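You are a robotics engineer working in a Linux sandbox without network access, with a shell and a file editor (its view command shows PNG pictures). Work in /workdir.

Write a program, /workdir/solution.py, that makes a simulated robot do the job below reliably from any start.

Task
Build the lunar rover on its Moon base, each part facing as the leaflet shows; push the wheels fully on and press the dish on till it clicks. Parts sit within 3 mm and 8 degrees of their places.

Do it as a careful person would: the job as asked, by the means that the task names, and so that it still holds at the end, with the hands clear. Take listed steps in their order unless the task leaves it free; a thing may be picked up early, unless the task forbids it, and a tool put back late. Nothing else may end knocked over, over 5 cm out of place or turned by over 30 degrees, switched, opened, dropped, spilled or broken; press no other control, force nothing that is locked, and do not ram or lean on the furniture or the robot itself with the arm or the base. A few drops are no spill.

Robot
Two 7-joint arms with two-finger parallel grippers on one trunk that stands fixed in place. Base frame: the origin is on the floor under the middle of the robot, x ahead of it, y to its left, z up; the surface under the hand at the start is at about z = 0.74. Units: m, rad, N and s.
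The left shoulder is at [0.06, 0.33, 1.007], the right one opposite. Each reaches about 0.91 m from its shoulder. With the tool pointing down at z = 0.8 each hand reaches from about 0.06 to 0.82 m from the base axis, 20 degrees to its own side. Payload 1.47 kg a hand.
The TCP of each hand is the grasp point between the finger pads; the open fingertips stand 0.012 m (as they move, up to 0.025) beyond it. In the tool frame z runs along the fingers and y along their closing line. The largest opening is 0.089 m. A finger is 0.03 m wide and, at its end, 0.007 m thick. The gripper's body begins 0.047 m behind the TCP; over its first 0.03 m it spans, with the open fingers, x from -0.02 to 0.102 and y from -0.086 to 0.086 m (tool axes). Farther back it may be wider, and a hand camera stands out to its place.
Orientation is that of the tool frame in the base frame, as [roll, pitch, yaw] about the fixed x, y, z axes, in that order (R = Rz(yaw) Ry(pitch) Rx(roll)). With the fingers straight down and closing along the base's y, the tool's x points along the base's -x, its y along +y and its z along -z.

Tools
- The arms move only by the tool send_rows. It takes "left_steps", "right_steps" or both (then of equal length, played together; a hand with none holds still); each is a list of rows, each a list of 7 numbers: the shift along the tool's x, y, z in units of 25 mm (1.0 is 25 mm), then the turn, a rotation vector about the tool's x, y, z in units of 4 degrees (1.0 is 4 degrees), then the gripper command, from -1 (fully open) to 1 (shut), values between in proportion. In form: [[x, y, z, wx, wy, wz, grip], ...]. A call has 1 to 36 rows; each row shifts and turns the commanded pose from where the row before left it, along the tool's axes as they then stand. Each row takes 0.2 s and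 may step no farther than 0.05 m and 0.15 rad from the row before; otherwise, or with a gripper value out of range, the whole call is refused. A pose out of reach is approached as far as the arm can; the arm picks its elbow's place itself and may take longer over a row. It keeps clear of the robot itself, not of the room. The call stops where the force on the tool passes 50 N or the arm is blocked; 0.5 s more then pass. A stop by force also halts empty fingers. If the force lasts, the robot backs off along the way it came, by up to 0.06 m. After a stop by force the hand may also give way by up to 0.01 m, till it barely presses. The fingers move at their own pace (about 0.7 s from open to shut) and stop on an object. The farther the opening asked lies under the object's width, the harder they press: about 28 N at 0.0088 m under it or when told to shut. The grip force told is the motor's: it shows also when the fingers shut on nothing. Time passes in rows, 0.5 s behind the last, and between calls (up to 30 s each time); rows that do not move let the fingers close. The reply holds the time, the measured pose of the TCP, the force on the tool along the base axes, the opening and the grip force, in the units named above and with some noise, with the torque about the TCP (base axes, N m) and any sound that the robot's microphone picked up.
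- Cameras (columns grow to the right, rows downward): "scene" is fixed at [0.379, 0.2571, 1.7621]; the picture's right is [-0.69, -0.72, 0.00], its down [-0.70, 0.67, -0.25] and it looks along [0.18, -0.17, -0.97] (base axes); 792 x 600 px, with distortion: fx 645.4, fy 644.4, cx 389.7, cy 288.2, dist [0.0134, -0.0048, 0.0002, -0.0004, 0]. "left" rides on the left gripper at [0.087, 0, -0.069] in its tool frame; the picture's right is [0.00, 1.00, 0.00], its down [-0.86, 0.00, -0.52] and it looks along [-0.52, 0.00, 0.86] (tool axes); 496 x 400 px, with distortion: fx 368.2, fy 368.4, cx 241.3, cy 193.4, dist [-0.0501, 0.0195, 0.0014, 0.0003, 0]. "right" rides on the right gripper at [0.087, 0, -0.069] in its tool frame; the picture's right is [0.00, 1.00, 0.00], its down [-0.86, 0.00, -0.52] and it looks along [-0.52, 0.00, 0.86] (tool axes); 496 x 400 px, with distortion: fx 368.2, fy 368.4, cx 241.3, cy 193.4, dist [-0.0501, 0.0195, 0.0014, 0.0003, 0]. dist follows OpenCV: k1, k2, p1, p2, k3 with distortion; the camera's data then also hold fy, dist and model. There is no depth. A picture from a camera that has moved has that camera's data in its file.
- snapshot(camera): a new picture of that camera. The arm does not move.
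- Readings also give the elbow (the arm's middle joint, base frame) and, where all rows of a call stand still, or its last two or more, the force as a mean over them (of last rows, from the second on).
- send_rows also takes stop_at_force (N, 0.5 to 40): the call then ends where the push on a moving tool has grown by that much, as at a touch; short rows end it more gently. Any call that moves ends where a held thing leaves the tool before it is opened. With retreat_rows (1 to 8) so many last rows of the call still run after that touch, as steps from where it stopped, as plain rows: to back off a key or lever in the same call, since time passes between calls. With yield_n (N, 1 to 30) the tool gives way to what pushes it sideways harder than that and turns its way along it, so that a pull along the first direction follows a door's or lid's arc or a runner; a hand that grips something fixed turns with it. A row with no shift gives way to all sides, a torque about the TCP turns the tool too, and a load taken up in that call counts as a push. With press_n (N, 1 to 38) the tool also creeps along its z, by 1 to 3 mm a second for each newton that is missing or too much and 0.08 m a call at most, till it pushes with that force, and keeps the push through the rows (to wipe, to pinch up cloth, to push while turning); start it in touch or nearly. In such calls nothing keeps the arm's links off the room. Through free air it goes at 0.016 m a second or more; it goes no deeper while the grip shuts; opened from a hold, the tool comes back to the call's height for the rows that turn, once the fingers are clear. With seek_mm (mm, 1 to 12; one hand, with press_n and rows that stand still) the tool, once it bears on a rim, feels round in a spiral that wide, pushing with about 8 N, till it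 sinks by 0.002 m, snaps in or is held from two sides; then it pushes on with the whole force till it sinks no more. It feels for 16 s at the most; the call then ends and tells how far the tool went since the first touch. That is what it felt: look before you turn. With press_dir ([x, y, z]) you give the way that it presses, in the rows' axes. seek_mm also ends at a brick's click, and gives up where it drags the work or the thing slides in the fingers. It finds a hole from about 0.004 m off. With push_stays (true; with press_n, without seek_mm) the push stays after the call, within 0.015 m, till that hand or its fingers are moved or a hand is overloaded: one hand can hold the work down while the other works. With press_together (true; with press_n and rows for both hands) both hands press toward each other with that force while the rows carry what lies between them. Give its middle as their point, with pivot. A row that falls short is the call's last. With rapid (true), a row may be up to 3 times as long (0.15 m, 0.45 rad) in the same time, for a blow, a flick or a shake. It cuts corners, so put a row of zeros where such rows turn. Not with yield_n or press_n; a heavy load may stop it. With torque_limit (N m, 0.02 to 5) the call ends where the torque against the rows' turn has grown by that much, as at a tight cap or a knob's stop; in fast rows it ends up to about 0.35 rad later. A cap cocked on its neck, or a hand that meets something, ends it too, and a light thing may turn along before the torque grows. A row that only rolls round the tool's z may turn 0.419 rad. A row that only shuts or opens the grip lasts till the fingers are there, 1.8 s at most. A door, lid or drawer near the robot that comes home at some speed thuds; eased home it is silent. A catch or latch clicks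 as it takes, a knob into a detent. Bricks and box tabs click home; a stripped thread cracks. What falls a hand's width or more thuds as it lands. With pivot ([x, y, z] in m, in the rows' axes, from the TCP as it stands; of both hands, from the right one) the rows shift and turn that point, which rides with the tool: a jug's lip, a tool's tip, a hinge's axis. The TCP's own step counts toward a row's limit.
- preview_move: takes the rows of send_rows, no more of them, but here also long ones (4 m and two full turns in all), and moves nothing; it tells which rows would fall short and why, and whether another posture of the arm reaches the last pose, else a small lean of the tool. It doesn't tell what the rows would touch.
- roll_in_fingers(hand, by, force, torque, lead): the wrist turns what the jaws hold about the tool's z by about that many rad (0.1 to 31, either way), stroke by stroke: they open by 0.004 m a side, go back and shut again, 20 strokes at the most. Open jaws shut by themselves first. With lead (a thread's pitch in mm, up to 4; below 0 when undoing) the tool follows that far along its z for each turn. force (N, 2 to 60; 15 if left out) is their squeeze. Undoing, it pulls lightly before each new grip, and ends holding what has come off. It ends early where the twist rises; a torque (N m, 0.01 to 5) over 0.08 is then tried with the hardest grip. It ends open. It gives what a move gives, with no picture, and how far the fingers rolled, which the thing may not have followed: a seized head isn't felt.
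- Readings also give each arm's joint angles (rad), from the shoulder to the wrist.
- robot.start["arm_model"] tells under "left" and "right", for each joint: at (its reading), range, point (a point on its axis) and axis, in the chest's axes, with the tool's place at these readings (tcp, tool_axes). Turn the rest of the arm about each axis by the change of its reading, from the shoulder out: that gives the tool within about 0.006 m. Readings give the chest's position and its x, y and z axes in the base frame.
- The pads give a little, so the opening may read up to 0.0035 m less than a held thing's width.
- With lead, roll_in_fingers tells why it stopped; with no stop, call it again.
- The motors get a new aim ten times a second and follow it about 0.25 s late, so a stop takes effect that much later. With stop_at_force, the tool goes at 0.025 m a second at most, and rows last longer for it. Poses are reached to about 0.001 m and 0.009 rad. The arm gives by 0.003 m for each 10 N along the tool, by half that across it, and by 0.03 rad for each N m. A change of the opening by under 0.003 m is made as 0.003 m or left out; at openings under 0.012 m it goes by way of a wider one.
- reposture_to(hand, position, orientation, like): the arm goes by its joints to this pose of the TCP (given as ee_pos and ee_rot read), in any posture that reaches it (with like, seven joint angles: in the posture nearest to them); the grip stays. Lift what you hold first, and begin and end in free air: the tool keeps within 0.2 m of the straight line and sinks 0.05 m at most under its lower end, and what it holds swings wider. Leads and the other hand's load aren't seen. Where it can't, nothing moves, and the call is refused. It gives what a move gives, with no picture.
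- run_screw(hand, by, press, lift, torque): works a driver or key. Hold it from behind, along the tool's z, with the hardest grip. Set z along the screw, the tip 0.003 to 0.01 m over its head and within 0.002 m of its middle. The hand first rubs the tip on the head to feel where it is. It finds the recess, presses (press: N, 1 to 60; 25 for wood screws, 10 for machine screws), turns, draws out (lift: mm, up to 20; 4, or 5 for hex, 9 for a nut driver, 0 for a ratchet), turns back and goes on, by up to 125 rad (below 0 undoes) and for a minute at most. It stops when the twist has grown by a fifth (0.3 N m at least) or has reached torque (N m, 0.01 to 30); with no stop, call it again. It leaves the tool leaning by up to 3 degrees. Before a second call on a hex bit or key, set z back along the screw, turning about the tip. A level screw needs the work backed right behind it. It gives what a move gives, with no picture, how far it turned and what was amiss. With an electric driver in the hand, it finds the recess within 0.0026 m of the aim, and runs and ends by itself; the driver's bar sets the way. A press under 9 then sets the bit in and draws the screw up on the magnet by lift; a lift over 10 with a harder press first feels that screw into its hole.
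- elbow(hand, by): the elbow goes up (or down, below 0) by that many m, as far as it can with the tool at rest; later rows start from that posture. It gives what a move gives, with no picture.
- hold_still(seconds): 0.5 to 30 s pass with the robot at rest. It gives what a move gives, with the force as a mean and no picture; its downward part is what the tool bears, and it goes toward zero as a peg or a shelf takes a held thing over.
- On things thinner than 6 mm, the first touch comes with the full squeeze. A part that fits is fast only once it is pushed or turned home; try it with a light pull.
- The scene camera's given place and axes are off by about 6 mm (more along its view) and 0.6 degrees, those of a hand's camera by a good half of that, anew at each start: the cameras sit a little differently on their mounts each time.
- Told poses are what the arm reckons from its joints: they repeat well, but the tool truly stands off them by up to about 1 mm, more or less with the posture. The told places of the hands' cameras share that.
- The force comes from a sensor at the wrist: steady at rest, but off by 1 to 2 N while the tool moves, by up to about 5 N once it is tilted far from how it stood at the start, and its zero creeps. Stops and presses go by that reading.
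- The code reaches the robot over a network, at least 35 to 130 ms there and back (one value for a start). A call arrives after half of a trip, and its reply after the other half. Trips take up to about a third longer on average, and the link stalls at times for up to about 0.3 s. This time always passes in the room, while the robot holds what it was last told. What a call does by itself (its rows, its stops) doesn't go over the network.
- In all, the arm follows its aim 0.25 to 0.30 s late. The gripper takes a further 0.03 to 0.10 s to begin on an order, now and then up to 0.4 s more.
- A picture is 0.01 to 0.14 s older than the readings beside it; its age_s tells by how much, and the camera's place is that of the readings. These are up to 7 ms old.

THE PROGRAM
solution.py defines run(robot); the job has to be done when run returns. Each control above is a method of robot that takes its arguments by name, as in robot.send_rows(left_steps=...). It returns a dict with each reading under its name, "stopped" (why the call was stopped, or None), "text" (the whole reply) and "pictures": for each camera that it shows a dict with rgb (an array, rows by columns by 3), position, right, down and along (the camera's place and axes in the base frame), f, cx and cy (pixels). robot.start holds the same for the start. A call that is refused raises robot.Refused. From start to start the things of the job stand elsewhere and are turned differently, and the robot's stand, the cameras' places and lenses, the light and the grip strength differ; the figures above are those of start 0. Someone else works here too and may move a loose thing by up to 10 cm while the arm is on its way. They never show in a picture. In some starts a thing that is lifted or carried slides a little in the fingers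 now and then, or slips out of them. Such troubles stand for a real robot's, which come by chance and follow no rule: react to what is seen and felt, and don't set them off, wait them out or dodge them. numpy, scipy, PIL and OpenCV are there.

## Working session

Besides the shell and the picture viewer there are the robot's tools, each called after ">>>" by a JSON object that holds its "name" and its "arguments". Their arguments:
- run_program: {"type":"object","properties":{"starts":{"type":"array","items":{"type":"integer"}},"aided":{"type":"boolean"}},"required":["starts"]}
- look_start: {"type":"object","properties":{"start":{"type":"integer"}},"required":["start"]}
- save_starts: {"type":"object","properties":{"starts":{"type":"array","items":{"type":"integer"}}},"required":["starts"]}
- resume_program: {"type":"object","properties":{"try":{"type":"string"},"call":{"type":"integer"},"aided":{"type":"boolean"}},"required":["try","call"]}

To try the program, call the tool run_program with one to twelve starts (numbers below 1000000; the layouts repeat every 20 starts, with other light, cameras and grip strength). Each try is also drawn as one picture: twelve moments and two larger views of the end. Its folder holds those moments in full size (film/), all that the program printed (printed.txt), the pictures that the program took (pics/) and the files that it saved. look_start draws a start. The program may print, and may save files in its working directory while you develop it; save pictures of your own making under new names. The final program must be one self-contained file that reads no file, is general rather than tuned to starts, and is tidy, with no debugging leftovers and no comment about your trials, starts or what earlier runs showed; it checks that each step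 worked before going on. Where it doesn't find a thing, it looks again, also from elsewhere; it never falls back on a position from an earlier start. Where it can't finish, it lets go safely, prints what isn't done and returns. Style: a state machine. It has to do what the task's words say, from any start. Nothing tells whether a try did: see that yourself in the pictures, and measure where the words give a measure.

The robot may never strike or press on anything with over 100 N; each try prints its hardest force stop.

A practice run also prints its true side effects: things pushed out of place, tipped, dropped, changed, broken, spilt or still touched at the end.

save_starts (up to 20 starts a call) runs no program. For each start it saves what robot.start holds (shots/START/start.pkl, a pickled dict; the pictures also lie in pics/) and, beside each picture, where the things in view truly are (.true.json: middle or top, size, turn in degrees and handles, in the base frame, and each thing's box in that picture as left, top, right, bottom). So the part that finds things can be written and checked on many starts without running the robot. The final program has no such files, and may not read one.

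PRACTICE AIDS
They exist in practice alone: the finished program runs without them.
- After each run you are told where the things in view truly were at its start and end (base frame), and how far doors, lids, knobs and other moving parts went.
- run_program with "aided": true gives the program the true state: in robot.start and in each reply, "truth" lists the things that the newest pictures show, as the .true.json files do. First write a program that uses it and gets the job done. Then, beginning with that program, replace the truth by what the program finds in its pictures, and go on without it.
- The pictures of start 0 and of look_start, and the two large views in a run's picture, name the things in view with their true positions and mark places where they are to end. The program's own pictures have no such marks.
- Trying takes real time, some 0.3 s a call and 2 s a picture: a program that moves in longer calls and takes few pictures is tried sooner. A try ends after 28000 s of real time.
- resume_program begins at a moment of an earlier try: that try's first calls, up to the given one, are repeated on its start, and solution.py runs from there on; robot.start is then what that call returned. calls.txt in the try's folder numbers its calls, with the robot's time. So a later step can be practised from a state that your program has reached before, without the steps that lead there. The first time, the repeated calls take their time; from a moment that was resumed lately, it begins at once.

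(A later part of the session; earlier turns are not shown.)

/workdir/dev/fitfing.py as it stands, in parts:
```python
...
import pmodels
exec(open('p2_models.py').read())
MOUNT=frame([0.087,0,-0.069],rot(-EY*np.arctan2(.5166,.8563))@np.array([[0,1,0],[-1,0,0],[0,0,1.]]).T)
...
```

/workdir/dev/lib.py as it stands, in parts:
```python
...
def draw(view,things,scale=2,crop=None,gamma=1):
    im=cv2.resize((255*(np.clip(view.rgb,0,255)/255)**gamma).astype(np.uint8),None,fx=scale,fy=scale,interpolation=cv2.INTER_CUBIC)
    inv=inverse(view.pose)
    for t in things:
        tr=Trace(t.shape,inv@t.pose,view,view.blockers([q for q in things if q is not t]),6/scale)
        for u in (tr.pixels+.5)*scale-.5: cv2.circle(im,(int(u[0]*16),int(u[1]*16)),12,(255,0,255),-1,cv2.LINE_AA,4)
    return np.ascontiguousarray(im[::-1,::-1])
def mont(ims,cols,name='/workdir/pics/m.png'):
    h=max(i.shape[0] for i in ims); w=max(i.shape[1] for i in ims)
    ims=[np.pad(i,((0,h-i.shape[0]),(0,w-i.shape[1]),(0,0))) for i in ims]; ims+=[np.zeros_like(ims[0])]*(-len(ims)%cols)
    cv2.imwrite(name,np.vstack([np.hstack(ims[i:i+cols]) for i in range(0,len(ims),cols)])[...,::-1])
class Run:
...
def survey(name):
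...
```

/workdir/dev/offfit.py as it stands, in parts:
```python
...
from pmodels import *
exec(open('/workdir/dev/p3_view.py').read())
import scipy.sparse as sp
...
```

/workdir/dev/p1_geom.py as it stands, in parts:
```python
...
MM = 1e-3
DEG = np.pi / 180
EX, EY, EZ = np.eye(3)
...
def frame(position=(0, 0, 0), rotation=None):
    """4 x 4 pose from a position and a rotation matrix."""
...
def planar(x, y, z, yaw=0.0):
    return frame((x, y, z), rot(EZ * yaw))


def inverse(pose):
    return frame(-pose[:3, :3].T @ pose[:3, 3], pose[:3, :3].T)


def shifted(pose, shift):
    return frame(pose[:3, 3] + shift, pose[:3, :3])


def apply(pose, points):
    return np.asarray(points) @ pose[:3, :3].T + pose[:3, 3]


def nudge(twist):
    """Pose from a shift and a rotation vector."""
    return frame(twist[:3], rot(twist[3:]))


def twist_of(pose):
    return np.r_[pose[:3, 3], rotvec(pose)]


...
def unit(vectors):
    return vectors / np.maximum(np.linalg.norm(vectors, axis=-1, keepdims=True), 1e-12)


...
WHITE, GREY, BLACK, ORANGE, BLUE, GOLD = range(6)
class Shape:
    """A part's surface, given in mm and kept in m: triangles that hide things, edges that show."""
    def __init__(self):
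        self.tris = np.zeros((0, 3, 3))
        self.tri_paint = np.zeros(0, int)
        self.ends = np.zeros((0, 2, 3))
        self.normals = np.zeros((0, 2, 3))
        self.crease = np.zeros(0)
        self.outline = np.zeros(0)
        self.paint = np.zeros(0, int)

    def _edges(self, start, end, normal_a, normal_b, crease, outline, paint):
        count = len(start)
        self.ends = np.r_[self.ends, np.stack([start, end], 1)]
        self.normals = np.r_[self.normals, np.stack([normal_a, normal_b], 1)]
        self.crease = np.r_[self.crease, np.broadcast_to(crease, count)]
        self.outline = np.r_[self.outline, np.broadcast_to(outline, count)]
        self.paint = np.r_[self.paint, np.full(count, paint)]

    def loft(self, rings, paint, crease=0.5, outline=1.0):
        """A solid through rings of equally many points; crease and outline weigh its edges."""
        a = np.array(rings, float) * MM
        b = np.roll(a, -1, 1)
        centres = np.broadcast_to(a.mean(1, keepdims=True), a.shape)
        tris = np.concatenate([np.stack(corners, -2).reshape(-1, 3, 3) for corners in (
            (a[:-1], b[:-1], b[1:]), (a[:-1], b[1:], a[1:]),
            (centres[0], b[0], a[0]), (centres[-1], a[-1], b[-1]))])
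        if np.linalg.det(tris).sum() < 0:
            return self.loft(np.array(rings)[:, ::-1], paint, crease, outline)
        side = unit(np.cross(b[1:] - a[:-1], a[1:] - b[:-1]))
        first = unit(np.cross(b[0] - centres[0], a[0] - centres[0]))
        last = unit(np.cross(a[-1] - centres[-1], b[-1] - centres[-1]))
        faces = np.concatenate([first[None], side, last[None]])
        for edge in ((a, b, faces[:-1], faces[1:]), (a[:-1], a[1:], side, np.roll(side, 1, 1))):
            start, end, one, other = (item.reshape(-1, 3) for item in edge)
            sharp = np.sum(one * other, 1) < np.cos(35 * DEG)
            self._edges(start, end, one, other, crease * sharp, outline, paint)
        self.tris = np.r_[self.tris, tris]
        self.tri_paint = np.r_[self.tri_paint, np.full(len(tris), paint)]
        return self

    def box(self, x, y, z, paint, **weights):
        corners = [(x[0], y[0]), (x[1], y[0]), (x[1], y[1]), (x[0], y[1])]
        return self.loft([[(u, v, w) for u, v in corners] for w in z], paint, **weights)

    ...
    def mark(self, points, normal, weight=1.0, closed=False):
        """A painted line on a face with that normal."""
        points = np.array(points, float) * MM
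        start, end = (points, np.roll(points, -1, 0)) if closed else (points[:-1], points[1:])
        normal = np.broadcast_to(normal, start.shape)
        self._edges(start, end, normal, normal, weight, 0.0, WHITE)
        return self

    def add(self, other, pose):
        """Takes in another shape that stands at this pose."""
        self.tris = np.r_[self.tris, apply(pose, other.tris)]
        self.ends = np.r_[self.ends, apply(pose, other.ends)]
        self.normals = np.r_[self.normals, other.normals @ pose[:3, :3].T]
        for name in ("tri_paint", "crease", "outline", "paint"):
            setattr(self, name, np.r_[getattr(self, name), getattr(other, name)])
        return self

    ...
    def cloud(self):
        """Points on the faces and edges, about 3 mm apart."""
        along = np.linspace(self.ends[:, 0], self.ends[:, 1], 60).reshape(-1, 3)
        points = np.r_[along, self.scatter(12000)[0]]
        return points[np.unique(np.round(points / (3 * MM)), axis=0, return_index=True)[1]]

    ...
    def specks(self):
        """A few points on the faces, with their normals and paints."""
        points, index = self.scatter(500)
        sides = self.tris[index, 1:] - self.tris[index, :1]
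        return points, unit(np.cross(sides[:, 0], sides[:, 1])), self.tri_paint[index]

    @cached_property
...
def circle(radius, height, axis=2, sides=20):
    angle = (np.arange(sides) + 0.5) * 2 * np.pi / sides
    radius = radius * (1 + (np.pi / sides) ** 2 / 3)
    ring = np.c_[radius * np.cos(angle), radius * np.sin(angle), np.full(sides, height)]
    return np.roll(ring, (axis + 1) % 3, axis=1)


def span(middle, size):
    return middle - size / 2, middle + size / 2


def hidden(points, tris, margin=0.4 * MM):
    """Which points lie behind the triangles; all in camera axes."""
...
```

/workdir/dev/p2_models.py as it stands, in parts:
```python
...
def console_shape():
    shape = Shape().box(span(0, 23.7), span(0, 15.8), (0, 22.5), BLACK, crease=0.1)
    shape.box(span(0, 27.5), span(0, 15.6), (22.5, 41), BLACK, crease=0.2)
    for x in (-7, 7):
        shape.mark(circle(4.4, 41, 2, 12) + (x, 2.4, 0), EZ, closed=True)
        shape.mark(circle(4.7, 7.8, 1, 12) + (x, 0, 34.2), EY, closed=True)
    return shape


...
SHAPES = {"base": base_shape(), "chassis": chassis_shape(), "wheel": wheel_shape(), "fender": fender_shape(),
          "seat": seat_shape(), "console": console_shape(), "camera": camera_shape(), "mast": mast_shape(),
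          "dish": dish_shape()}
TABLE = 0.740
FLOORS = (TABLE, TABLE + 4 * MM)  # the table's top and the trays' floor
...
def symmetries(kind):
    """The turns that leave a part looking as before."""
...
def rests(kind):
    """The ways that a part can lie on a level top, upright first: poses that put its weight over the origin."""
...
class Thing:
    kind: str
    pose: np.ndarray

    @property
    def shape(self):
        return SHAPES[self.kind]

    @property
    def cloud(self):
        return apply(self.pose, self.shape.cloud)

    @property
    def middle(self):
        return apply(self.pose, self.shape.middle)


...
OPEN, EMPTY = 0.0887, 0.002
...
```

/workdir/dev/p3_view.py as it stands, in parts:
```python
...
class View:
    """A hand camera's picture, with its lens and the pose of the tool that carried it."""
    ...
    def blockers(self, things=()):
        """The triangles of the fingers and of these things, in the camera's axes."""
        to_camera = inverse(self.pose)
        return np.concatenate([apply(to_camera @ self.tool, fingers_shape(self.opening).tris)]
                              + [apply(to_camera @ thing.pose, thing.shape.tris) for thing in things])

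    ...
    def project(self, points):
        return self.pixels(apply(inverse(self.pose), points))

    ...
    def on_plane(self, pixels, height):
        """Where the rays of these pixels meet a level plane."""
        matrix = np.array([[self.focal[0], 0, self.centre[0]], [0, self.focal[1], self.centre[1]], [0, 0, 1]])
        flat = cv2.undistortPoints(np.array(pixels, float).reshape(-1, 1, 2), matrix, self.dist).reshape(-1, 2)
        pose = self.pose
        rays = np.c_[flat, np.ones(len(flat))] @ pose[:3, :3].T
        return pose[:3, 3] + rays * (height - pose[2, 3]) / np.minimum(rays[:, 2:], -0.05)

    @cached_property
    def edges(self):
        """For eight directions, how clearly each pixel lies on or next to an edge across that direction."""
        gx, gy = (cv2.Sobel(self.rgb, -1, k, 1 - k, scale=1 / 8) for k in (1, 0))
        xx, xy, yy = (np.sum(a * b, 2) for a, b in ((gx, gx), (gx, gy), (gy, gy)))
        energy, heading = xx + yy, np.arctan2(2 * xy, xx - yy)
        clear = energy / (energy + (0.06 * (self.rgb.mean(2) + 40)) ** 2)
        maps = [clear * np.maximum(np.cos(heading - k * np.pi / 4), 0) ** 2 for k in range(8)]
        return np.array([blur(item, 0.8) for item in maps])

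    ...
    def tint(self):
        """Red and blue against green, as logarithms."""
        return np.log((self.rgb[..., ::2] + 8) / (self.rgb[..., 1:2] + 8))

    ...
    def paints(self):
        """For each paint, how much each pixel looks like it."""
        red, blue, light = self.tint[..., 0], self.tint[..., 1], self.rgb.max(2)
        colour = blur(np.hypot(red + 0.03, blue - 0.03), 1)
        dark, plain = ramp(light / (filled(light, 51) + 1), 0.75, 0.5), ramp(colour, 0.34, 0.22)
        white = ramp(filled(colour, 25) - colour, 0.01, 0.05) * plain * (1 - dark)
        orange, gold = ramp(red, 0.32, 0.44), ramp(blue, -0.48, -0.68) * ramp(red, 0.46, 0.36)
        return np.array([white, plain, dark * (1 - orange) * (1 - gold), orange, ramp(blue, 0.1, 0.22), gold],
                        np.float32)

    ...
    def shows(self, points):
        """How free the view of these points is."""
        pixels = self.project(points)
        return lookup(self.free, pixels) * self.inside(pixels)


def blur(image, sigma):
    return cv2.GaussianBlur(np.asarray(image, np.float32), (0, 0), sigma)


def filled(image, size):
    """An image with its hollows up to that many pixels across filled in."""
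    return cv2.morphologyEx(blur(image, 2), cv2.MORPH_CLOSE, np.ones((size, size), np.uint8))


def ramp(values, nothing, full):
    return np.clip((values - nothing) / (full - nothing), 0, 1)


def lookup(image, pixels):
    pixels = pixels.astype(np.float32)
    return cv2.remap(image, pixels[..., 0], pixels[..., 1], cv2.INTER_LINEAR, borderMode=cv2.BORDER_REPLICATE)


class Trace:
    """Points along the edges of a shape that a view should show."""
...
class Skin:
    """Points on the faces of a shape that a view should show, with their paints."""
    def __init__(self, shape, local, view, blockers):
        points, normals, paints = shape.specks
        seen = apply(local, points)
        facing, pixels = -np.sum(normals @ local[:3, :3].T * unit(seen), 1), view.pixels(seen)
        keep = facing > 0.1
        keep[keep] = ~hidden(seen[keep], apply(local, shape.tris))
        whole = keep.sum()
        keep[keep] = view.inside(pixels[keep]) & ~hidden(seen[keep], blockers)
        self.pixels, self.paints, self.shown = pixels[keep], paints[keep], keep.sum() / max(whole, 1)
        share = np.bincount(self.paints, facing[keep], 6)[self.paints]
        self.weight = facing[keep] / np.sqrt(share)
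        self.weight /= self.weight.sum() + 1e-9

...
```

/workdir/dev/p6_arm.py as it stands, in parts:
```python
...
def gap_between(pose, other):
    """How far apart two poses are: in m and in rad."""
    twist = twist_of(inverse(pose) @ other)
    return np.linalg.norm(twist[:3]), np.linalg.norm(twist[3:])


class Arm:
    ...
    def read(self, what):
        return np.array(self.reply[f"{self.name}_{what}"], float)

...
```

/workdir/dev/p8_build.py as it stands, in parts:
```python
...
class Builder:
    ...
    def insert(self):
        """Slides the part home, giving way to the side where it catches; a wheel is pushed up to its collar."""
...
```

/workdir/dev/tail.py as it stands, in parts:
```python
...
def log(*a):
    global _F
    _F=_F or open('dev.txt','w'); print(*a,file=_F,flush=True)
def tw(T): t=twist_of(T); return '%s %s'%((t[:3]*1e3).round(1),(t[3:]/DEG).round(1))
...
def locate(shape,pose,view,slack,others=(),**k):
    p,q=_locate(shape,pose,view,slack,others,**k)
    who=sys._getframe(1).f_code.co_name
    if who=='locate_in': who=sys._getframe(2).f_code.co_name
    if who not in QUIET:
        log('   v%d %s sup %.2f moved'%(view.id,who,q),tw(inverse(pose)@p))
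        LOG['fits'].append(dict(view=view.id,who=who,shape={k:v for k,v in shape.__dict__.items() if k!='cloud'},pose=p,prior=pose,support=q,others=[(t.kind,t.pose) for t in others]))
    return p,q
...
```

View /workdir/pics/m.png

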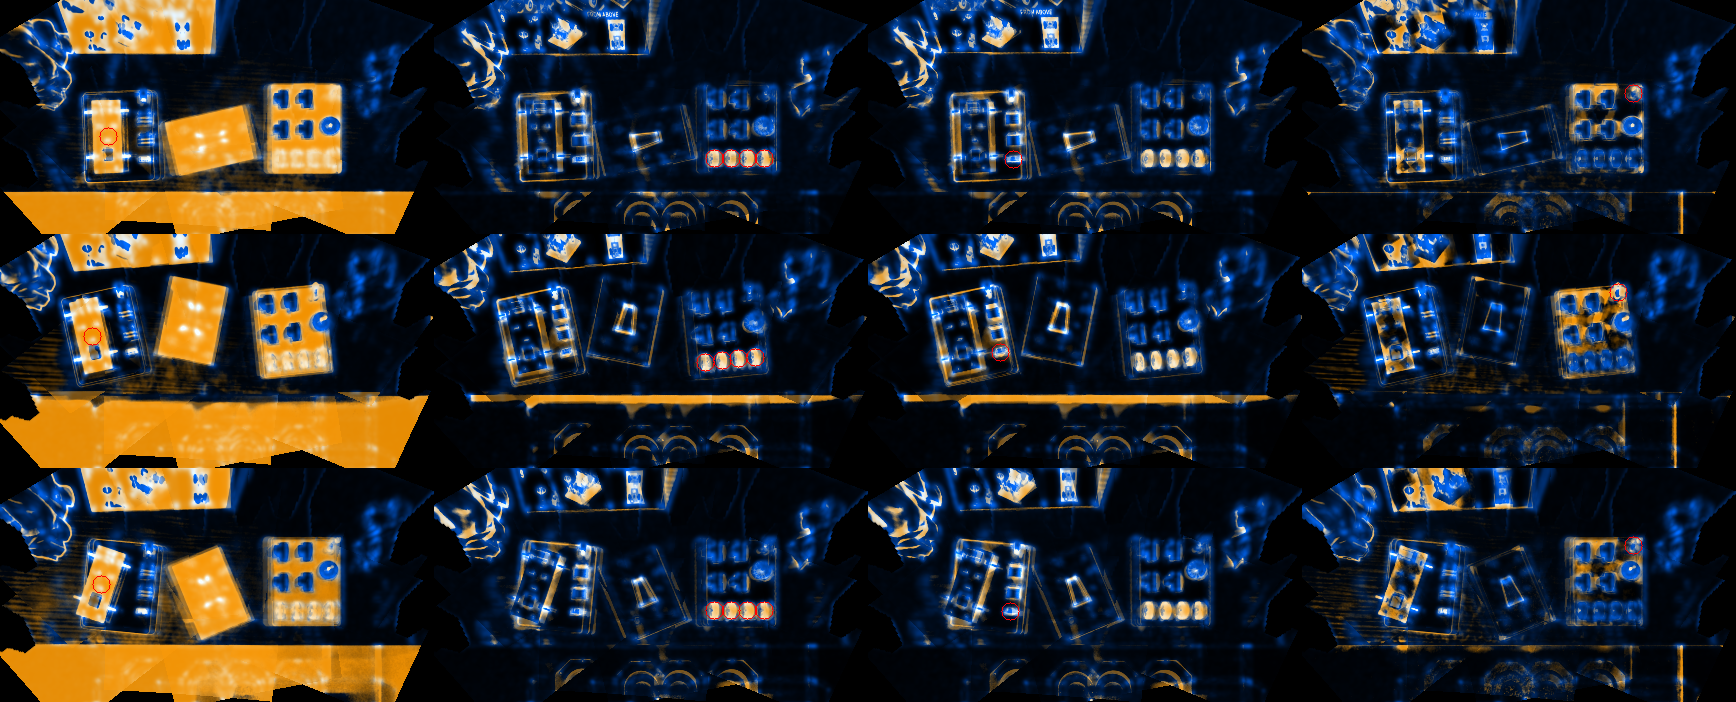

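```bash
cd /workdir/dev; python3 - <<'E'
s=open('p3_view.py').read()
s=s.replace("white = ramp(filled(colour, 25) - colour, 0.01, 0.05) * plain * (1 - dark)",
"usual = cv2.medianBlur(np.clip(colour * 400, 0, 255).astype(np.uint8), 41) / 400\n        white = ramp(usual - colour, 0.01, 0.05) * plain * (1 - dark)")
s=s.replace('''        dark, plain = ramp(light / (filled(light, 51) + 1), 0.75, 0.5), ramp(colour, 0.34, 0.22)
''','''        around = cv2.morphologyEx(blur(light, 2), cv2.MORPH_CLOSE, np.ones((51, 51), np.uint8))
        dark, plain = ramp(light / (around + 1), 0.75, 0.5), ramp(colour, 0.34, 0.22)
''')
a=s.index('def filled('); b=s.index('def ramp(')
s=s[:a]+s[b:]
a=s.index('    @cached_property\n    def busy'); b=s.index('    @cached_property\n    def tint')
s=s[:a]+s[b:]
s=s.replace("self.pixels, self.paints, self.shown = pixels[keep], paints[keep], keep.sum() / max(whole, 1)",
"self.points, self.pixels, self.paints = points[keep], pixels[keep], paints[keep]\n        self.shown = keep.sum() / max(whole, 1)")
open('p3_view.py','w').write(s)
E
cat > p5_find.py <<'E'
# ---------------------------------------------------------------- finding the parts

CELL, LAYER = 2.5 * MM, 6 * MM
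GRID = np.stack(np.meshgrid(np.arange(0.22, 0.92, CELL), np.arange(-0.6, 0.7, CELL), 0, indexing="ij"), -1)[:, :, 0]
MARGIN = 62  # cells round the grid, for the largest part to lie on
STANDING = (4, 4, 0.5, 0.2, 0.2, 5)  # slack of a thing that stands on a known floor: mm and degrees
SURE, LIKELY = 0.45, 0.2


def locate_in(axes, thing, view, slack, others=(), **search):
    """locate with the slack counted about other axes than the thing's own."""
    offset = inverse(axes) @ thing.pose
    axes, support = locate(Shape().add(thing.shape, offset), axes, view, slack, others, **search)
    return axes @ offset, support


def likeness(thing, view, others, reach):
    """Fits a thing where it lies; gives its pose, how well edges and paints agree, and how much of it shows."""
    pose, support = locate_in(frame(thing.middle), thing, view, STANDING, others, reach=reach)
    local = inverse(view.pose) @ pose
    skin = Skin(thing.shape, local, view, view.blockers(others))
    return pose, support * (0.3 + 0.7 * skin.scores(view, 0).item()), skin.shown


def from_above(shape, pose):
    """The edges and faces of a shape near the origin that show from straight above."""
    picture = {"rgb": np.zeros((400, 400, 3)), "f": 1000, "cx": 200, "cy": 200, "right": EY, "down": EX, "along": -EZ}
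    view = View(picture, EZ, OPEN, np.eye(4))
    local, nothing = inverse(frame(EZ, view.pose[:3, :3])) @ pose, np.zeros((0, 3, 3))
    spacing = max(2.0, np.ptp(shape.cloud, axis=0).max() / MM / 28)
    return Trace(shape, local, view, nothing, spacing), Skin(shape, local, view, nothing)


class Overview:
    """What several views show together: maps of the table's edges and paints, layer by layer."""

    def __init__(self, views):
        self.views, self.layers = views, {}
        self.stacks = []
        for view in views:
            turn = int(round(np.arctan2(view.pose[0, 0], view.pose[1, 0]) * 8 / np.pi))
            edges = [blur(item, 1) for item in np.roll(view.edges, turn, 0)]
            self.stacks.append(np.array([*edges, *view.paints, np.ones_like(view.free)]) * view.free)

    def layer(self, index):
        """Edges in eight directions and the six paints, at that many layers over the trays' floor."""
        if index not in self.layers:
            total = 0
            for view, stack in zip(self.views, self.stacks):
                coarse = view.project(GRID[::4, ::4] + (1.5 * CELL, 1.5 * CELL, FLOORS[1] + index * LAYER))
                pixels = cv2.resize(coarse.astype(np.float32), GRID.shape[1::-1])
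                total = total + np.array([cv2.remap(item, pixels, None, cv2.INTER_LINEAR) for item in stack])
            self.layers[index] = np.pad(total[:-1] / (total[-1] + 0.3), ((0, 0), (MARGIN, MARGIN), (MARGIN, MARGIN)))
        return self.layers[index]

    def correlate(self, points, channels, weights):
        """For each cell, the weighted sum of the maps at these points round it."""
        total = np.zeros(GRID.shape[:2], np.float32)
        cells = np.rint(points / (CELL, CELL, LAYER)).astype(int) + (MARGIN, MARGIN, 0)
        for (x, y, z), channel, weight in zip(cells, channels, weights):
            cv2.scaleAdd(self.layer(z)[channel, x:x + len(total), y:y + total.shape[1]], weight, total, total)
        return total

    def candidates(self, kind, rest, count):
        """Where a part may lie that way, the likeliest first: each with its score."""
        shape = SHAPES[kind]
        rest = shifted(rest, -apply(rest, shape.middle) * (1, 1, 0))
        trace, skin = from_above(shape, rest)
        period = 360 // np.sum(symmetries(kind)[:, :3, :3] @ rest[2, :3] @ rest[2, :3] > 0.999)
        yaws = np.arange(0, period, 3 if kind in ("base", "chassis") else 15) * DEG
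        across, few = np.arctan2(trace.normal[:, 1], trace.normal[:, 0]), slice(None, None, len(skin.points) // 40 + 1)
        best, turned = np.zeros((2, *GRID.shape[:2]), np.float32)
        for yaw in yaws:
            pose = planar(0, 0, 0, yaw) @ rest
            directions = np.rint((across - yaw) * 8 / np.pi).astype(int) % 8
            edges = self.correlate(apply(pose, trace.points), directions, trace.weight / trace.weight.sum())
            paints = self.correlate(apply(pose, skin.points[few]), 8 + skin.paints[few],
                                    skin.weight[few] / skin.weight[few].sum())
            score = edges * (0.15 + 0.85 * paints)
            turned[score > best], best = yaw, np.maximum(best, score)
        peaks = np.argwhere((best == cv2.dilate(best, np.ones((9, 9), np.uint8))) & (best > 0))
        peaks = peaks[np.argsort(-best[tuple(peaks.T)])[:count]]
        return [(best[x, y], Thing(kind, planar(*GRID[x, y, :2], FLOORS[1], turned[x, y]) @ rest)) for x, y in peaks]

    def facing(self, point, radius):
        """The views that show what lies round a point, the best first."""
        ring = point + np.r_[circle(radius, 0, 2, 8), np.zeros((1, 3))]
        shown = [view.shows(ring[None]).mean() - 0.1 * np.linalg.norm(view.project(point) / view.size - 0.5)
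                 for view in self.views]
        return [self.views[k] for k in np.argsort(shown)[::-1] if shown[k] > 0.45]

    def weigh(self, thing, others):
        """Fits a thing in every view that shows it, sets it to their mean and gives its score."""
        size = np.ptp(thing.shape.cloud, axis=0).max()
        fits = [likeness(thing, view, others, 4) for view in self.facing(thing.middle, size / 3)]
        if not fits:
            return 0.0
        poses, scores, shown = map(np.array, zip(*fits))
        weights = shown * (scores + 0.1)
        middle = frame(thing.middle)
        twists = [twist_of(inverse(middle) @ pose @ inverse(thing.pose) @ middle) for pose in poses]
        thing.pose = middle @ nudge(np.average(twists, 0, weights + 1e-9)) @ inverse(middle) @ thing.pose
        return weights @ scores / (weights.sum() + 0.05)
E
cat > t_seed.py <<'E'
from lib import *
def err(a,b): return np.linalg.norm((a.middle-b.middle)[:2]),min(gap_between(a.pose@s,b.pose)[1] for s in symmetries(a.kind))
for n in sys.argv[1:]:
    V,T=survey(n); t0=time.time(); O=Overview(V); out=[]
    for k in SHAPES:
        C=O.candidates(k,rests(k)[0],40); r=[]; true=[]; false=[]; tw=[]; fw=[]
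        for i,(sc,c) in enumerate(C):
            e=min((err(c,t) for t in T if t.kind==k),key=lambda e:e[0])
            if e[0]<.008: r.append(str(i)+('!%d'%(e[1]/DEG) if e[1]>.3 else '')); true.append(sc); tw.append(O.weigh(c,[]))
            elif not any(np.linalg.norm(t.cloud[:,:2]-c.middle[:2],axis=1).min()<.004 for t in T if t.kind==k or k not in('base','chassis')) and len(false)<6: false.append(sc); fw.append(O.weigh(c,[]))
        out.append('%s:%s %d/%d %d/%d'%(k[:3],','.join(r),100*min(true,default=0),100*max(false,default=0),100*min(tw,default=0),100*max(fw,default=0)))
    print(n[-3:],' | '.join(out),'%.1fs'%(time.time()-t0))
E
python3 t_seed.py 015_start10{0..4} > /tmp/o1 & python3 t_seed.py 015_start10{5..9} > /tmp/o2; wait; cat /tmp/o1 /tmp/o2
```

```text
100 bas:0 29/13 53/15 | cha:0 32/11 61/16 | whe:0,1,2,3 28/19 70/22 | fen:0,1,2,3 22/10 52/14 | sea:0,1 33/26 50/24 | con: 0/19 0/24 | cam:0 28/13 57/19 | mas:0 16/7 29/23 | dis:0 30/14 57/23 8.0s
101 bas:0 32/15 52/26 | cha:0 31/14 68/19 | whe:0,1,2,3 32/22 72/34 | fen:0,1,2,3 34/9 55/14 | sea:0,1!174 37/26 32/25 | con: 0/19 0/32 | cam:0 29/14 53/24 | mas:0 15/6 28/16 | dis:0 27/13 53/18 7.3s
102 bas:0 30/14 50/24 | cha:0 34/13 61/27 | whe:0,1,2,3 30/19 66/45 | fen:0,1,2,3 37/9 54/14 | sea:0,1 41/25 56/26 | con:22 15/19 38/34 | cam:0 35/13 57/23 | mas:0 14/10 22/19 | dis:0 30/15 50/16 8.2s
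103 bas:0 34/14 53/20 | cha:0 30/15 58/21 | whe:0,1,2,3 31/19 71/24 | fen:0,1,2,3 36/8 64/18 | sea:0,1 33/24 53/21 | con:24!174 14/20 36/24 | cam:0 27/13 52/22 | mas:0 14/6 29/16 | dis:0 28/16 62/18 7.7s
104 bas:0 30/13 54/19 | cha:0 36/12 64/23 | whe:0,1,2,3 33/21 71/28 | fen:0,1,2,3 36/9 62/15 | sea:0,1 41/26 57/26 | con: 0/22 0/17 | cam:0 30/13 54/16 | mas:0 16/8 28/15 | dis:0 27/13 52/20 8.1s
105 bas:0 31/14 57/22 | cha:0 25/14 61/19 | whe:0,4,7,9 29/31 66/29 | fen:0,1,2,4 13/8 40/14 | sea:0,1!167 29/26 23/25 | con: 0/21 0/19 | cam:0 19/14 50/17 | mas:0 12/7 22/14 | dis:0 23/13 46/17 7.1s
106 bas:0 29/13 43/20 | cha:0 19/13 37/19 | whe:0,1,2,3 26/15 58/27 | fen:0,1,2,4 27/7 55/15 | sea:0,1 25/20 34/22 | con: 0/17 0/24 | cam:0 26/13 51/16 | mas:0 18/7 25/13 | dis:0 28/15 45/16 8.2s
107 bas:0 31/14 55/22 | cha:0 31/14 66/19 | whe:0,1,2,3 32/21 73/31 | fen:0,1,2,3 34/9 56/16 | sea:0,1 39/26 57/29 | con:31 14/24 44/35 | cam:0 29/14 58/24 | mas:0 15/11 27/18 | dis:0 27/13 53/17 8.8s
108 bas:0 29/12 45/25 | cha:0 35/13 58/18 | whe:0,1,2,3 34/23 64/35 | fen:0,1,2,3 34/10 51/12 | sea:0,1 37/28 52/24 | con: 0/18 0/24 | cam:0 29/13 49/19 | mas:0 15/7 23/13 | dis:0 26/14 46/15 7.2s
109 bas:0 37/14 60/19 | cha:0 33/14 66/20 | whe:0,1,2,3 34/23 74/30 | fen:0,1,2,3 29/9 60/14 | sea:0,1 40/26 49/25 | con:36 11/22 37/30 | cam:0 27/16 56/22 | mas:0 15/8 25/14 | dis:0 25/13 50/21 8.0s
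```

```bash
cd /workdir/dev; cat > /tmp/a.py <<'E'
import sys; sys.path.insert(0,'/workdir/dev')
from lib import *
ims=[]; n=0
r=Run('011'); sh=SHAPES['console']
for f in r.log['fits']:
    if len(f['shape']['tris'])==len(sh.tris) and f['who'] in('release','measure_held'):
        v=r.view(f['view']); P=f['pose']
        if f['who']!='release': continue
        u,w=np.meshgrid(np.linspace(-16,16,320),np.linspace(10,-10,200))
        ims.append(lookup(v.rgb,v.project(apply(P,np.stack([u,w,41+0*u],-1)*MM))).astype(np.uint8))
        for y in (7.8,-7.8):
            u,w=np.meshgrid(np.linspace(-16,16,320),np.linspace(42,22,200)); ims.append(lookup(v.rgb,v.project(apply(P,np.stack([u,y+0*u,w],-1)*MM))).astype(np.uint8))
        ims.append(cv2.resize(draw(v,[],1),(320,258)))
V,T=survey('015_start105')
for i in (4,5,6,7): ims.append(cv2.resize(draw(V[i],T,1),(496,400)))
mont(ims,4)
E
python3 /tmp/a.py
```

```text
(no output)
```

View /workdir/pics/m.png

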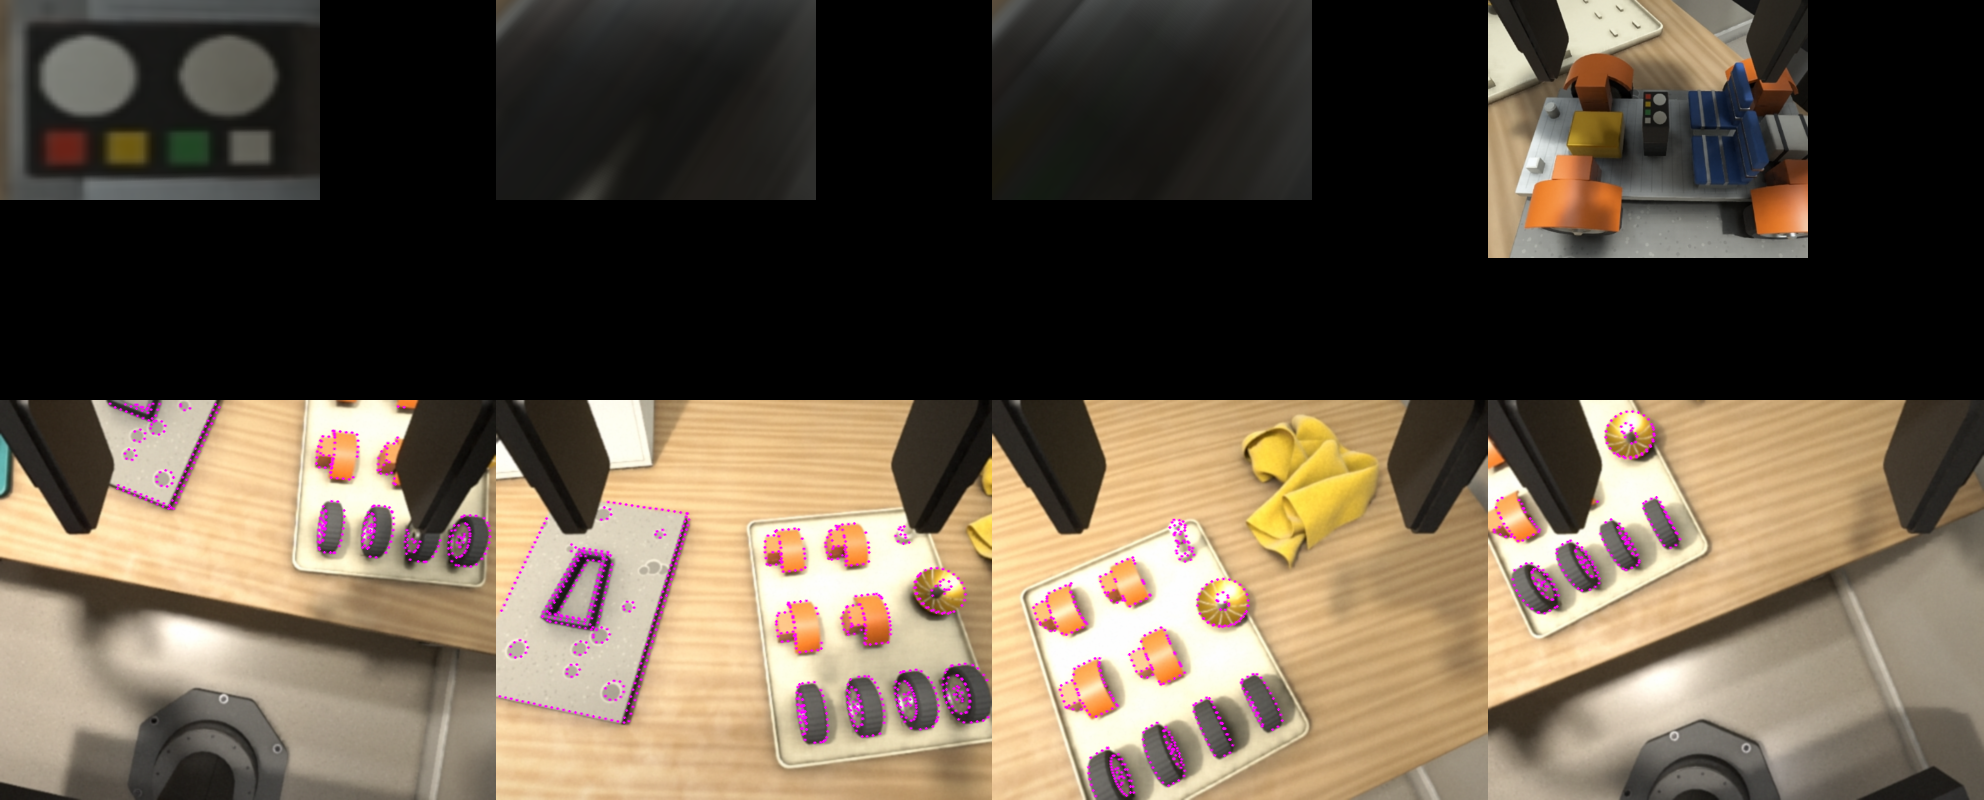

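```bash
cd /workdir/dev; python3 - <<'E'
s=open('p2_models.py').read()
s=s.replace('''    for x in (-7, 7):
        shape.mark(circle(4.4, 41, 2, 12) + (x, 2.4, 0), EZ, closed=True)
        shape.mark(circle(4.7, 7.8, 1, 12) + (x, 0, 34.2), EY, closed=True)
''','''    shape.box(span(0, 27.3), span(0, 15.4), (40, 41.01), GREY, crease=0, outline=0)
    for x in (-7, 7):
        dial = circle(4.8, 0, 2, 12) * (1, 0.83, 1) + (x, 2.4, 41.02)
        shape.loft([dial - EZ, dial], WHITE, crease=0, outline=0).mark(dial, EZ, closed=True)
        shape.mark(circle(4.7, 7.8, 1, 12) + (x, 0, 34.2), EY, closed=True)
    for x in (-9.2, -3.1, 3.1, 9.2):
        shape.mark(circle(2.4, 41, 2, 4) * (1, 0.83, 1) + (x, -4.8, 0), EZ, 0.5, closed=True)
''')
s=s.replace('''    kind: str
    pose: np.ndarray

    @property
    def shape(self):
        return SHAPES[self.kind]
''','''    kind: str
    pose: np.ndarray
    shape: Shape = None

    def __post_init__(self):
        self.shape = self.shape or SHAPES[self.kind]
''')
open('p2_models.py','w').write(s)
s=open('p3_view.py').read()
s=s.replace("orange, gold = ramp(red, 0.32, 0.44), ramp(blue, -0.48, -0.68) * ramp(red, 0.46, 0.36)",
"orange = ramp(red + 0.12 * ramp(light, 240, 253), 0.32, 0.44)\n        gold = ramp(blue, -0.48, -0.68) * ramp(red, 0.46, 0.36)")
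s=s.replace('''    @cached_property
    def free(self):''','''    @cached_property
    def wood(self):
        """How much each pixel looks like the table's top: the commonest warm colour."""
        warmth = blur(self.tint[..., 0] - self.tint[..., 1], 1)
        usual = np.median(np.r_[warmth[(warmth > 0.33) & (warmth < 0.75)], 0.45])
        return ramp(np.abs(warmth - usual), 0.18, 0.11).astype(np.float32)

    @cached_property
    def free(self):''')
s=s.replace("keep[keep] = ~hidden(seen[keep], apply(local, shape.tris))\n","keep[keep] = ~hidden(seen[keep], apply(local, shape.tris), 0.005 * MM)\n") if 0 else s
open('p3_view.py','w').write(s)
E
grep -n "41.0" p2_models.py
```

```text
72:    shape.box(span(0, 27.3), span(0, 15.4), (40, 41.01), GREY, crease=0, outline=0)
74:        dial = circle(4.8, 0, 2, 12) * (1, 0.83, 1) + (x, 2.4, 41.02)
```

```bash
cd /workdir/dev; python3 - <<'E'
s=open('p2_models.py').read()
a=s.index('    shape.box(span(0, 27.3), span(0, 15.4), (40, 41.01)'); b=s.index('    for x in (-9.2, -3.1')
s=s[:a]+'''    shape.decal((0, 0, 41), (14, 8, 0.1), GREY)
    for x in (-7, 7):
        shape.mark(circle(4.8, 41, 2, 12) * (1, 0.83, 1) + (x, 2.4, 0), EZ, closed=True)
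        shape.mark(circle(4.7, 7.8, 1, 12) + (x, 0, 34.2), EY, closed=True)
        shape.decal((x, 2.4, 41), (4.3, 3.6, 0.1), WHITE).decal((x, 7.8, 34.2), (4.3, 0.1, 4.3), WHITE)
'''+s[b:]
open('p2_models.py','w').write(s)
s=open('p1_geom.py').read()
s=s.replace("        self.paint = np.zeros(0, int)\n","        self.decals = []\n")
s=s.replace("def _edges(self, start, end, normal_a, normal_b, crease, outline, paint):","def _edges(self, start, end, normal_a, normal_b, crease, outline):")
s=s.replace("        self.paint = np.r_[self.paint, np.full(count, paint)]\n","")
s=s.replace("crease * sharp, outline, paint)","crease * sharp, outline)").replace("weight, 0.0, WHITE)","weight, 0.0)")
s=s.replace('("tri_paint", "crease", "outline", "paint")','("tri_paint", "crease", "outline")')
s=s.replace('''    def add(self, other, pose):''','''    def decal(self, middle, halves, paint):
        """Another paint on the faces within a box."""
        self.decals.append((np.array(middle) * MM, np.array(halves) * MM, paint))
        return self

    def add(self, other, pose):''')
s=s.replace('''        sides = self.tris[index, 1:] - self.tris[index, :1]
        return points, unit(np.cross(sides[:, 0], sides[:, 1])), self.tri_paint[index]
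''','''        sides, paints = self.tris[index, 1:] - self.tris[index, :1], self.tri_paint[index]
        for middle, halves, paint in self.decals:
            paints[np.all(np.abs(points - middle) < halves, 1)] = paint
        return points, unit(np.cross(sides[:, 0], sides[:, 1])), paints
''')
open('p1_geom.py','w').write(s)
s=open('p5_find.py').read()
a=s.index('    def candidates('); b=s.index('    def facing(')
s=s[:a]+'''    def candidates(self, model, floor, region, count):
        """Where a thing may lie on a floor the way that the model does, each place with its likeliest turns."""
        rest = shifted(model.pose, -model.middle * (1, 1, 0))
        trace, skin = from_above(model.shape, rest)
        period = 360 // np.sum(symmetries(model.kind)[:, :3, :3] @ rest[2, :3] @ rest[2, :3] > 0.999)
        yaws = np.arange(0, period, 4 if model.kind in ("base", "chassis") else 15) * DEG
        across, few = np.arctan2(trace.normal[:, 1], trace.normal[:, 0]), slice(None, None, len(skin.points) // 40 + 1)
        cells = np.argwhere(region)
        corner, size, scores = cells.min(0), np.ptp(cells, axis=0) + 1, []
        for yaw in yaws:
            pose = planar(0, 0, floor - FLOORS[1], yaw) @ rest
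            directions = np.rint((across - yaw) * 8 / np.pi).astype(int) % 8
            edges = self.correlate(apply(pose, trace.points), directions, trace.weight, corner, size)
            paints = self.correlate(apply(pose, skin.points[few]), 8 + skin.paints[few], skin.weight[few], corner, size)
            scores.append(edges * (0.15 + 0.85 * paints))
        scores = np.array(scores) * region[corner[0]:corner[0] + size[0], corner[1]:corner[1] + size[1]]
        best, found = scores.max(0), []
        peaks = np.argwhere((best == cv2.dilate(best, np.ones((11, 11), np.uint8))) & (best > 0))
        for peak in peaks[np.argsort(-best[tuple(peaks.T)])[:count]]:
            low = np.maximum(peak - 4, 0)
            near = scores[:, low[0]:peak[0] + 5, low[1]:peak[1] + 5]
            tops = near.max((1, 2))
            for k in np.flatnonzero(tops >= np.max([np.roll(tops, 1), np.roll(tops, -1)], 0).clip(0.8 * tops.max())):
                cell = corner + low + np.unravel_index(np.argmax(near[k]), near[k].shape)
                pose = planar(*GRID[tuple(cell)][:2], floor, yaws[k]) @ rest
                found.append((tops[k], Thing(model.kind, pose, model.shape)))
        return found

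'''+s[b:]
a=s.index('    def correlate('); b=s.index('    def candidates(')
s=s[:a]+'''    def correlate(self, points, channels, weights, corner, size):
        """For each cell of a window, the weighted mean of the maps at these points round it."""
        total = np.zeros(size, np.float32)
        cells = np.rint(points / (CELL, CELL, LAYER)).astype(int) + (*(corner + MARGIN), 0)
        for (x, y, z), channel, weight in zip(cells, channels, weights / weights.sum()):
            cv2.scaleAdd(self.layer(z)[channel, x:x + size[0], y:y + size[1]], weight, total, total)
        return total

'''+s[b:]
s=s.replace('''            self.stacks.append(np.array([*edges, *view.paints, np.ones_like(view.free)]) * view.free)
''','''            self.stacks.append(np.array([*edges, *view.paints, view.wood, np.ones_like(view.free)]) * view.free)
''').replace("Edges in eight directions and the six paints,","Edges in eight directions, the six paints and the wood,")
s+='''
    @cached_property
    def wood(self):
        """The cells of the table's bare top."""
        return blur(self.layer(-1)[-1, MARGIN:-MARGIN, MARGIN:-MARGIN], 2) > 0.45

    @cached_property
    def table(self):
        """The cells of the table and of what lies on it, short of what stands at its back."""
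        cells = np.uint8(cv2.morphologyEx(np.uint8(self.wood), cv2.MORPH_OPEN, np.ones((3, 3), np.uint8)))
        return (np.cumsum(cells[::-1], 0)[::-1] > 0) & (np.cumsum(cells.mean(1) > 0.1) > 0)[:, None]

    def spots(self):
        """Roomy places on the bare table, those that both arms reach best first."""
        room = cv2.distanceTransform(np.pad(np.uint8(self.wood), 1), cv2.DIST_L2, 5)[1:-1, 1:-1] * CELL
        spots = GRID[::4, ::4][room[::4, ::4] > 0.036] + EZ * TABLE
        return spots[np.argsort(np.hypot(spots[:, 0], np.abs(spots[:, 1]) + 0.33))]

    def on_table(self, thing):
        """Whether a thing stands on the table's own top rather than in a tray."""
        foot = thing.cloud[thing.cloud[:, 2] < thing.cloud[:, 2].min() + 5 * MM]
        ring = circle(np.linalg.norm(foot - foot.mean(0), axis=1).max() + 6 * MM, 0, 2, 24) + foot.mean(0)
        shown = [view.shows(ring[None])[0] * ~hidden(apply(inverse(view.pose), ring), view.blockers([thing]))
                 for view in self.views]
        wood = [lookup(view.wood, view.project(ring[None]))[0] for view in self.views]
        return np.sum(np.multiply(shown, wood)) > 0.5 * np.sum(shown)
'''
open('p5_find.py','w').write(s)
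E
cat > t_seed.py <<'E'
from lib import *
def err(a,b): return np.linalg.norm((a.middle-b.middle)[:2]),min(gap_between(a.pose@s,b.pose)[1] for s in symmetries(a.kind))
ims=[]
for n in sys.argv[2:]:
    V,T=survey(n); t0=time.time(); O=Overview(V); out=[]
    im=np.stack([O.table*200,O.wood*200,O.layer(-1)[-1,MARGIN:-MARGIN,MARGIN:-MARGIN]*255],-1).astype(np.uint8)
    for p in O.spots()[:300]: im[int((p[0]-.22)/CELL),int((p[1]+.6)/CELL)]=0
    for t in T: c=((t.cloud[:,:2]-(.22,-.6))/CELL).astype(int); im[c[:,0],c[:,1],1]=255*O.on_table(t)+70*(1-O.on_table(t))
    ims.append(im[::-1,::-1])
    for k in SHAPES:
        R={'t':[],'f':[],'y':[],'o':[],'F':[]}
        for j,rest in enumerate(rests(k)):
          for sc,c in O.candidates(Thing(k,rest),FLOORS[k!='base'],np.ones_like(O.table),(12 if k in('console','mast','wheel') else 6) if j==0 else 3):
            t=min((t for t in T if t.kind==k),key=lambda t:err(c,t)[0]); e=err(c,t)
            if e[0]>.014 and any(np.linalg.norm(t.cloud[:,:2]-c.middle[:2],axis=1).min()<.01 for t in T if t.kind==k or k not in('base','chassis')): continue
            w=np.sqrt(sc*O.weigh(c,[])); e=err(c,t)
            R['o' if j and e[0]<.014 else 'F' if j else 'f' if e[0]>.008 else 'y' if e[1]>.3 else 't'].append((w,id(t)))
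        best={}
        for w,i in R['t']: best[i]=max(best.get(i,0),w)
        miss=sum(t.kind==k for t in T)-len(best)
        out.append('%s%s %d y%d o%d f%d F%d'%(k[:3],'-MISS'*miss,100*min(best.values(),default=0),*[100*max([w/best.get(i,1) for w,i in R[x]],default=0) for x in 'yo'],*[100*max([w for w,i in R[x]],default=0) for x in 'fF']))
    print(n[-3:],' | '.join(out),'%.0fs'%(time.time()-t0))
mont(ims,5,'/tmp/m%s.png'%sys.argv[1])
E
python3 t_seed.py 1 015_start10{0..4} > /tmp/o1 & python3 t_seed.py 2 015_start10{5..9} > /tmp/o2; wait; cat /tmp/o1 /tmp/o2; python3 -c "
import cv2,numpy as np
cv2.imwrite('/workdir/pics/m.png',cv2.resize(np.vstack([cv2.imread('/tmp/m%d.png'%k) for k in (1,2)]),None,fx=.75,fy=.75))"
```

```text
100 bas 43 y72 o0 f14 F0 | cha 45 y0 o0 f13 F0 | whe 45 y0 o45 f19 F0 | fen 39 y0 o76 f11 F17 | sea 41 y79 o66 f25 F24 | con 44 y0 o0 f15 F25 | cam 40 y0 o57 f0 F0 | mas 21 y0 o76 f12 F24 | dis 41 y0 o74 f16 F17 17s
101 bas 42 y0 o0 f19 F0 | cha 46 y0 o0 f17 F0 | whe 49 y0 o43 f25 F0 | fen 48 y0 o83 f9 F24 | sea 46 y75 o59 f25 F24 | con 47 y0 o0 f18 F25 | cam 39 y0 o45 f0 F0 | mas 21 y0 o80 f10 F26 | dis 38 y0 o82 f16 F17 17s
102 bas 40 y0 o0 f16 F0 | cha 43 y0 o0 f16 F0 | whe 45 y0 o49 f29 F0 | fen 47 y0 o79 f0 F17 | sea 48 y0 o63 f23 F21 | con 48 y0 o0 f16 F27 | cam 44 y0 o51 f0 F20 | mas 18 y0 o85 f14 F23 | dis 39 y0 o81 f15 F17 15s
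103 bas 44 y0 o0 f17 F0 | cha 42 y0 o0 f18 F0 | whe 47 y0 o44 f21 F0 | fen 51 y0 o77 f10 F0 | sea 42 y78 o71 f23 F21 | con 42 y0 o0 f15 F21 | cam 38 y0 o51 f17 F15 | mas 20 y0 o0 f9 F22 | dis 42 y0 o74 f17 F19 16s
104 bas 38 y0 o0 f14 F0 | cha 44 y0 o0 f17 F0 | whe 48 y0 o41 f23 F0 | fen 51 y0 o79 f11 F19 | sea 49 y0 o64 f36 F23 | con 49 y0 o0 f14 F0 | cam 40 y0 o54 f0 F0 | mas 21 y0 o74 f11 F23 | dis 38 y0 o82 f16 F17 14s
105 bas 45 y0 o0 f16 F0 | cha 38 y0 o0 f16 F0 | whe 44 y0 o39 f37 F0 | fen 34 y0 o80 f10 F0 | sea 37 y70 o67 f26 F24 | con 40 y67 o0 f17 F25 | cam 31 y0 o0 f15 F0 | mas 17 y0 o0 f10 F26 | dis 33 y0 o83 f14 F17 19s
106 bas 35 y72 o0 f15 F0 | cha 26 y0 o0 f15 F0 | whe 38 y0 o43 f20 F14 | fen 38 y0 o74 f10 F0 | sea 29 y82 o71 f21 F21 | con 33 y79 o0 f17 F21 | cam 37 y0 o58 f15 F17 | mas 21 y0 o79 f9 F20 | dis 35 y0 o79 f16 F14 16s
107 bas 41 y0 o0 f17 F0 | cha 44 y0 o0 f16 F0 | whe 49 y0 o41 f24 F0 | fen 45 y0 o79 f10 F21 | sea 47 y77 o68 f25 F26 | con 48 y0 o0 f19 F25 | cam 41 y0 o57 f0 F18 | mas 20 y0 o78 f11 F28 | dis 38 y0 o78 f15 F17 17s
108 bas 38 y71 o0 f15 F0 | cha 45 y0 o0 f15 F0 | whe 48 y0 o42 f26 F0 | fen 47 y0 o80 f11 F16 | sea 44 y76 o62 f24 F22 | con 44 y70 o0 f16 F23 | cam 38 y0 o45 f15 F19 | mas 18 y0 o83 f8 F25 | dis 34 y0 o81 f14 F16 15s
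109 bas 49 y0 o0 f16 F0 | cha 46 y0 o0 f16 F0 | whe 51 y0 o37 f25 F0 | fen 47 y0 o77 f11 F25 | sea 45 y72 o62 f25 F23 | con 43 y74 o0 f16 F25 | cam 39 y0 o50 f17 F0 | mas 19 y0 o94 f9 F26 | dis 35 y0 o82 f17 F17 14s
```

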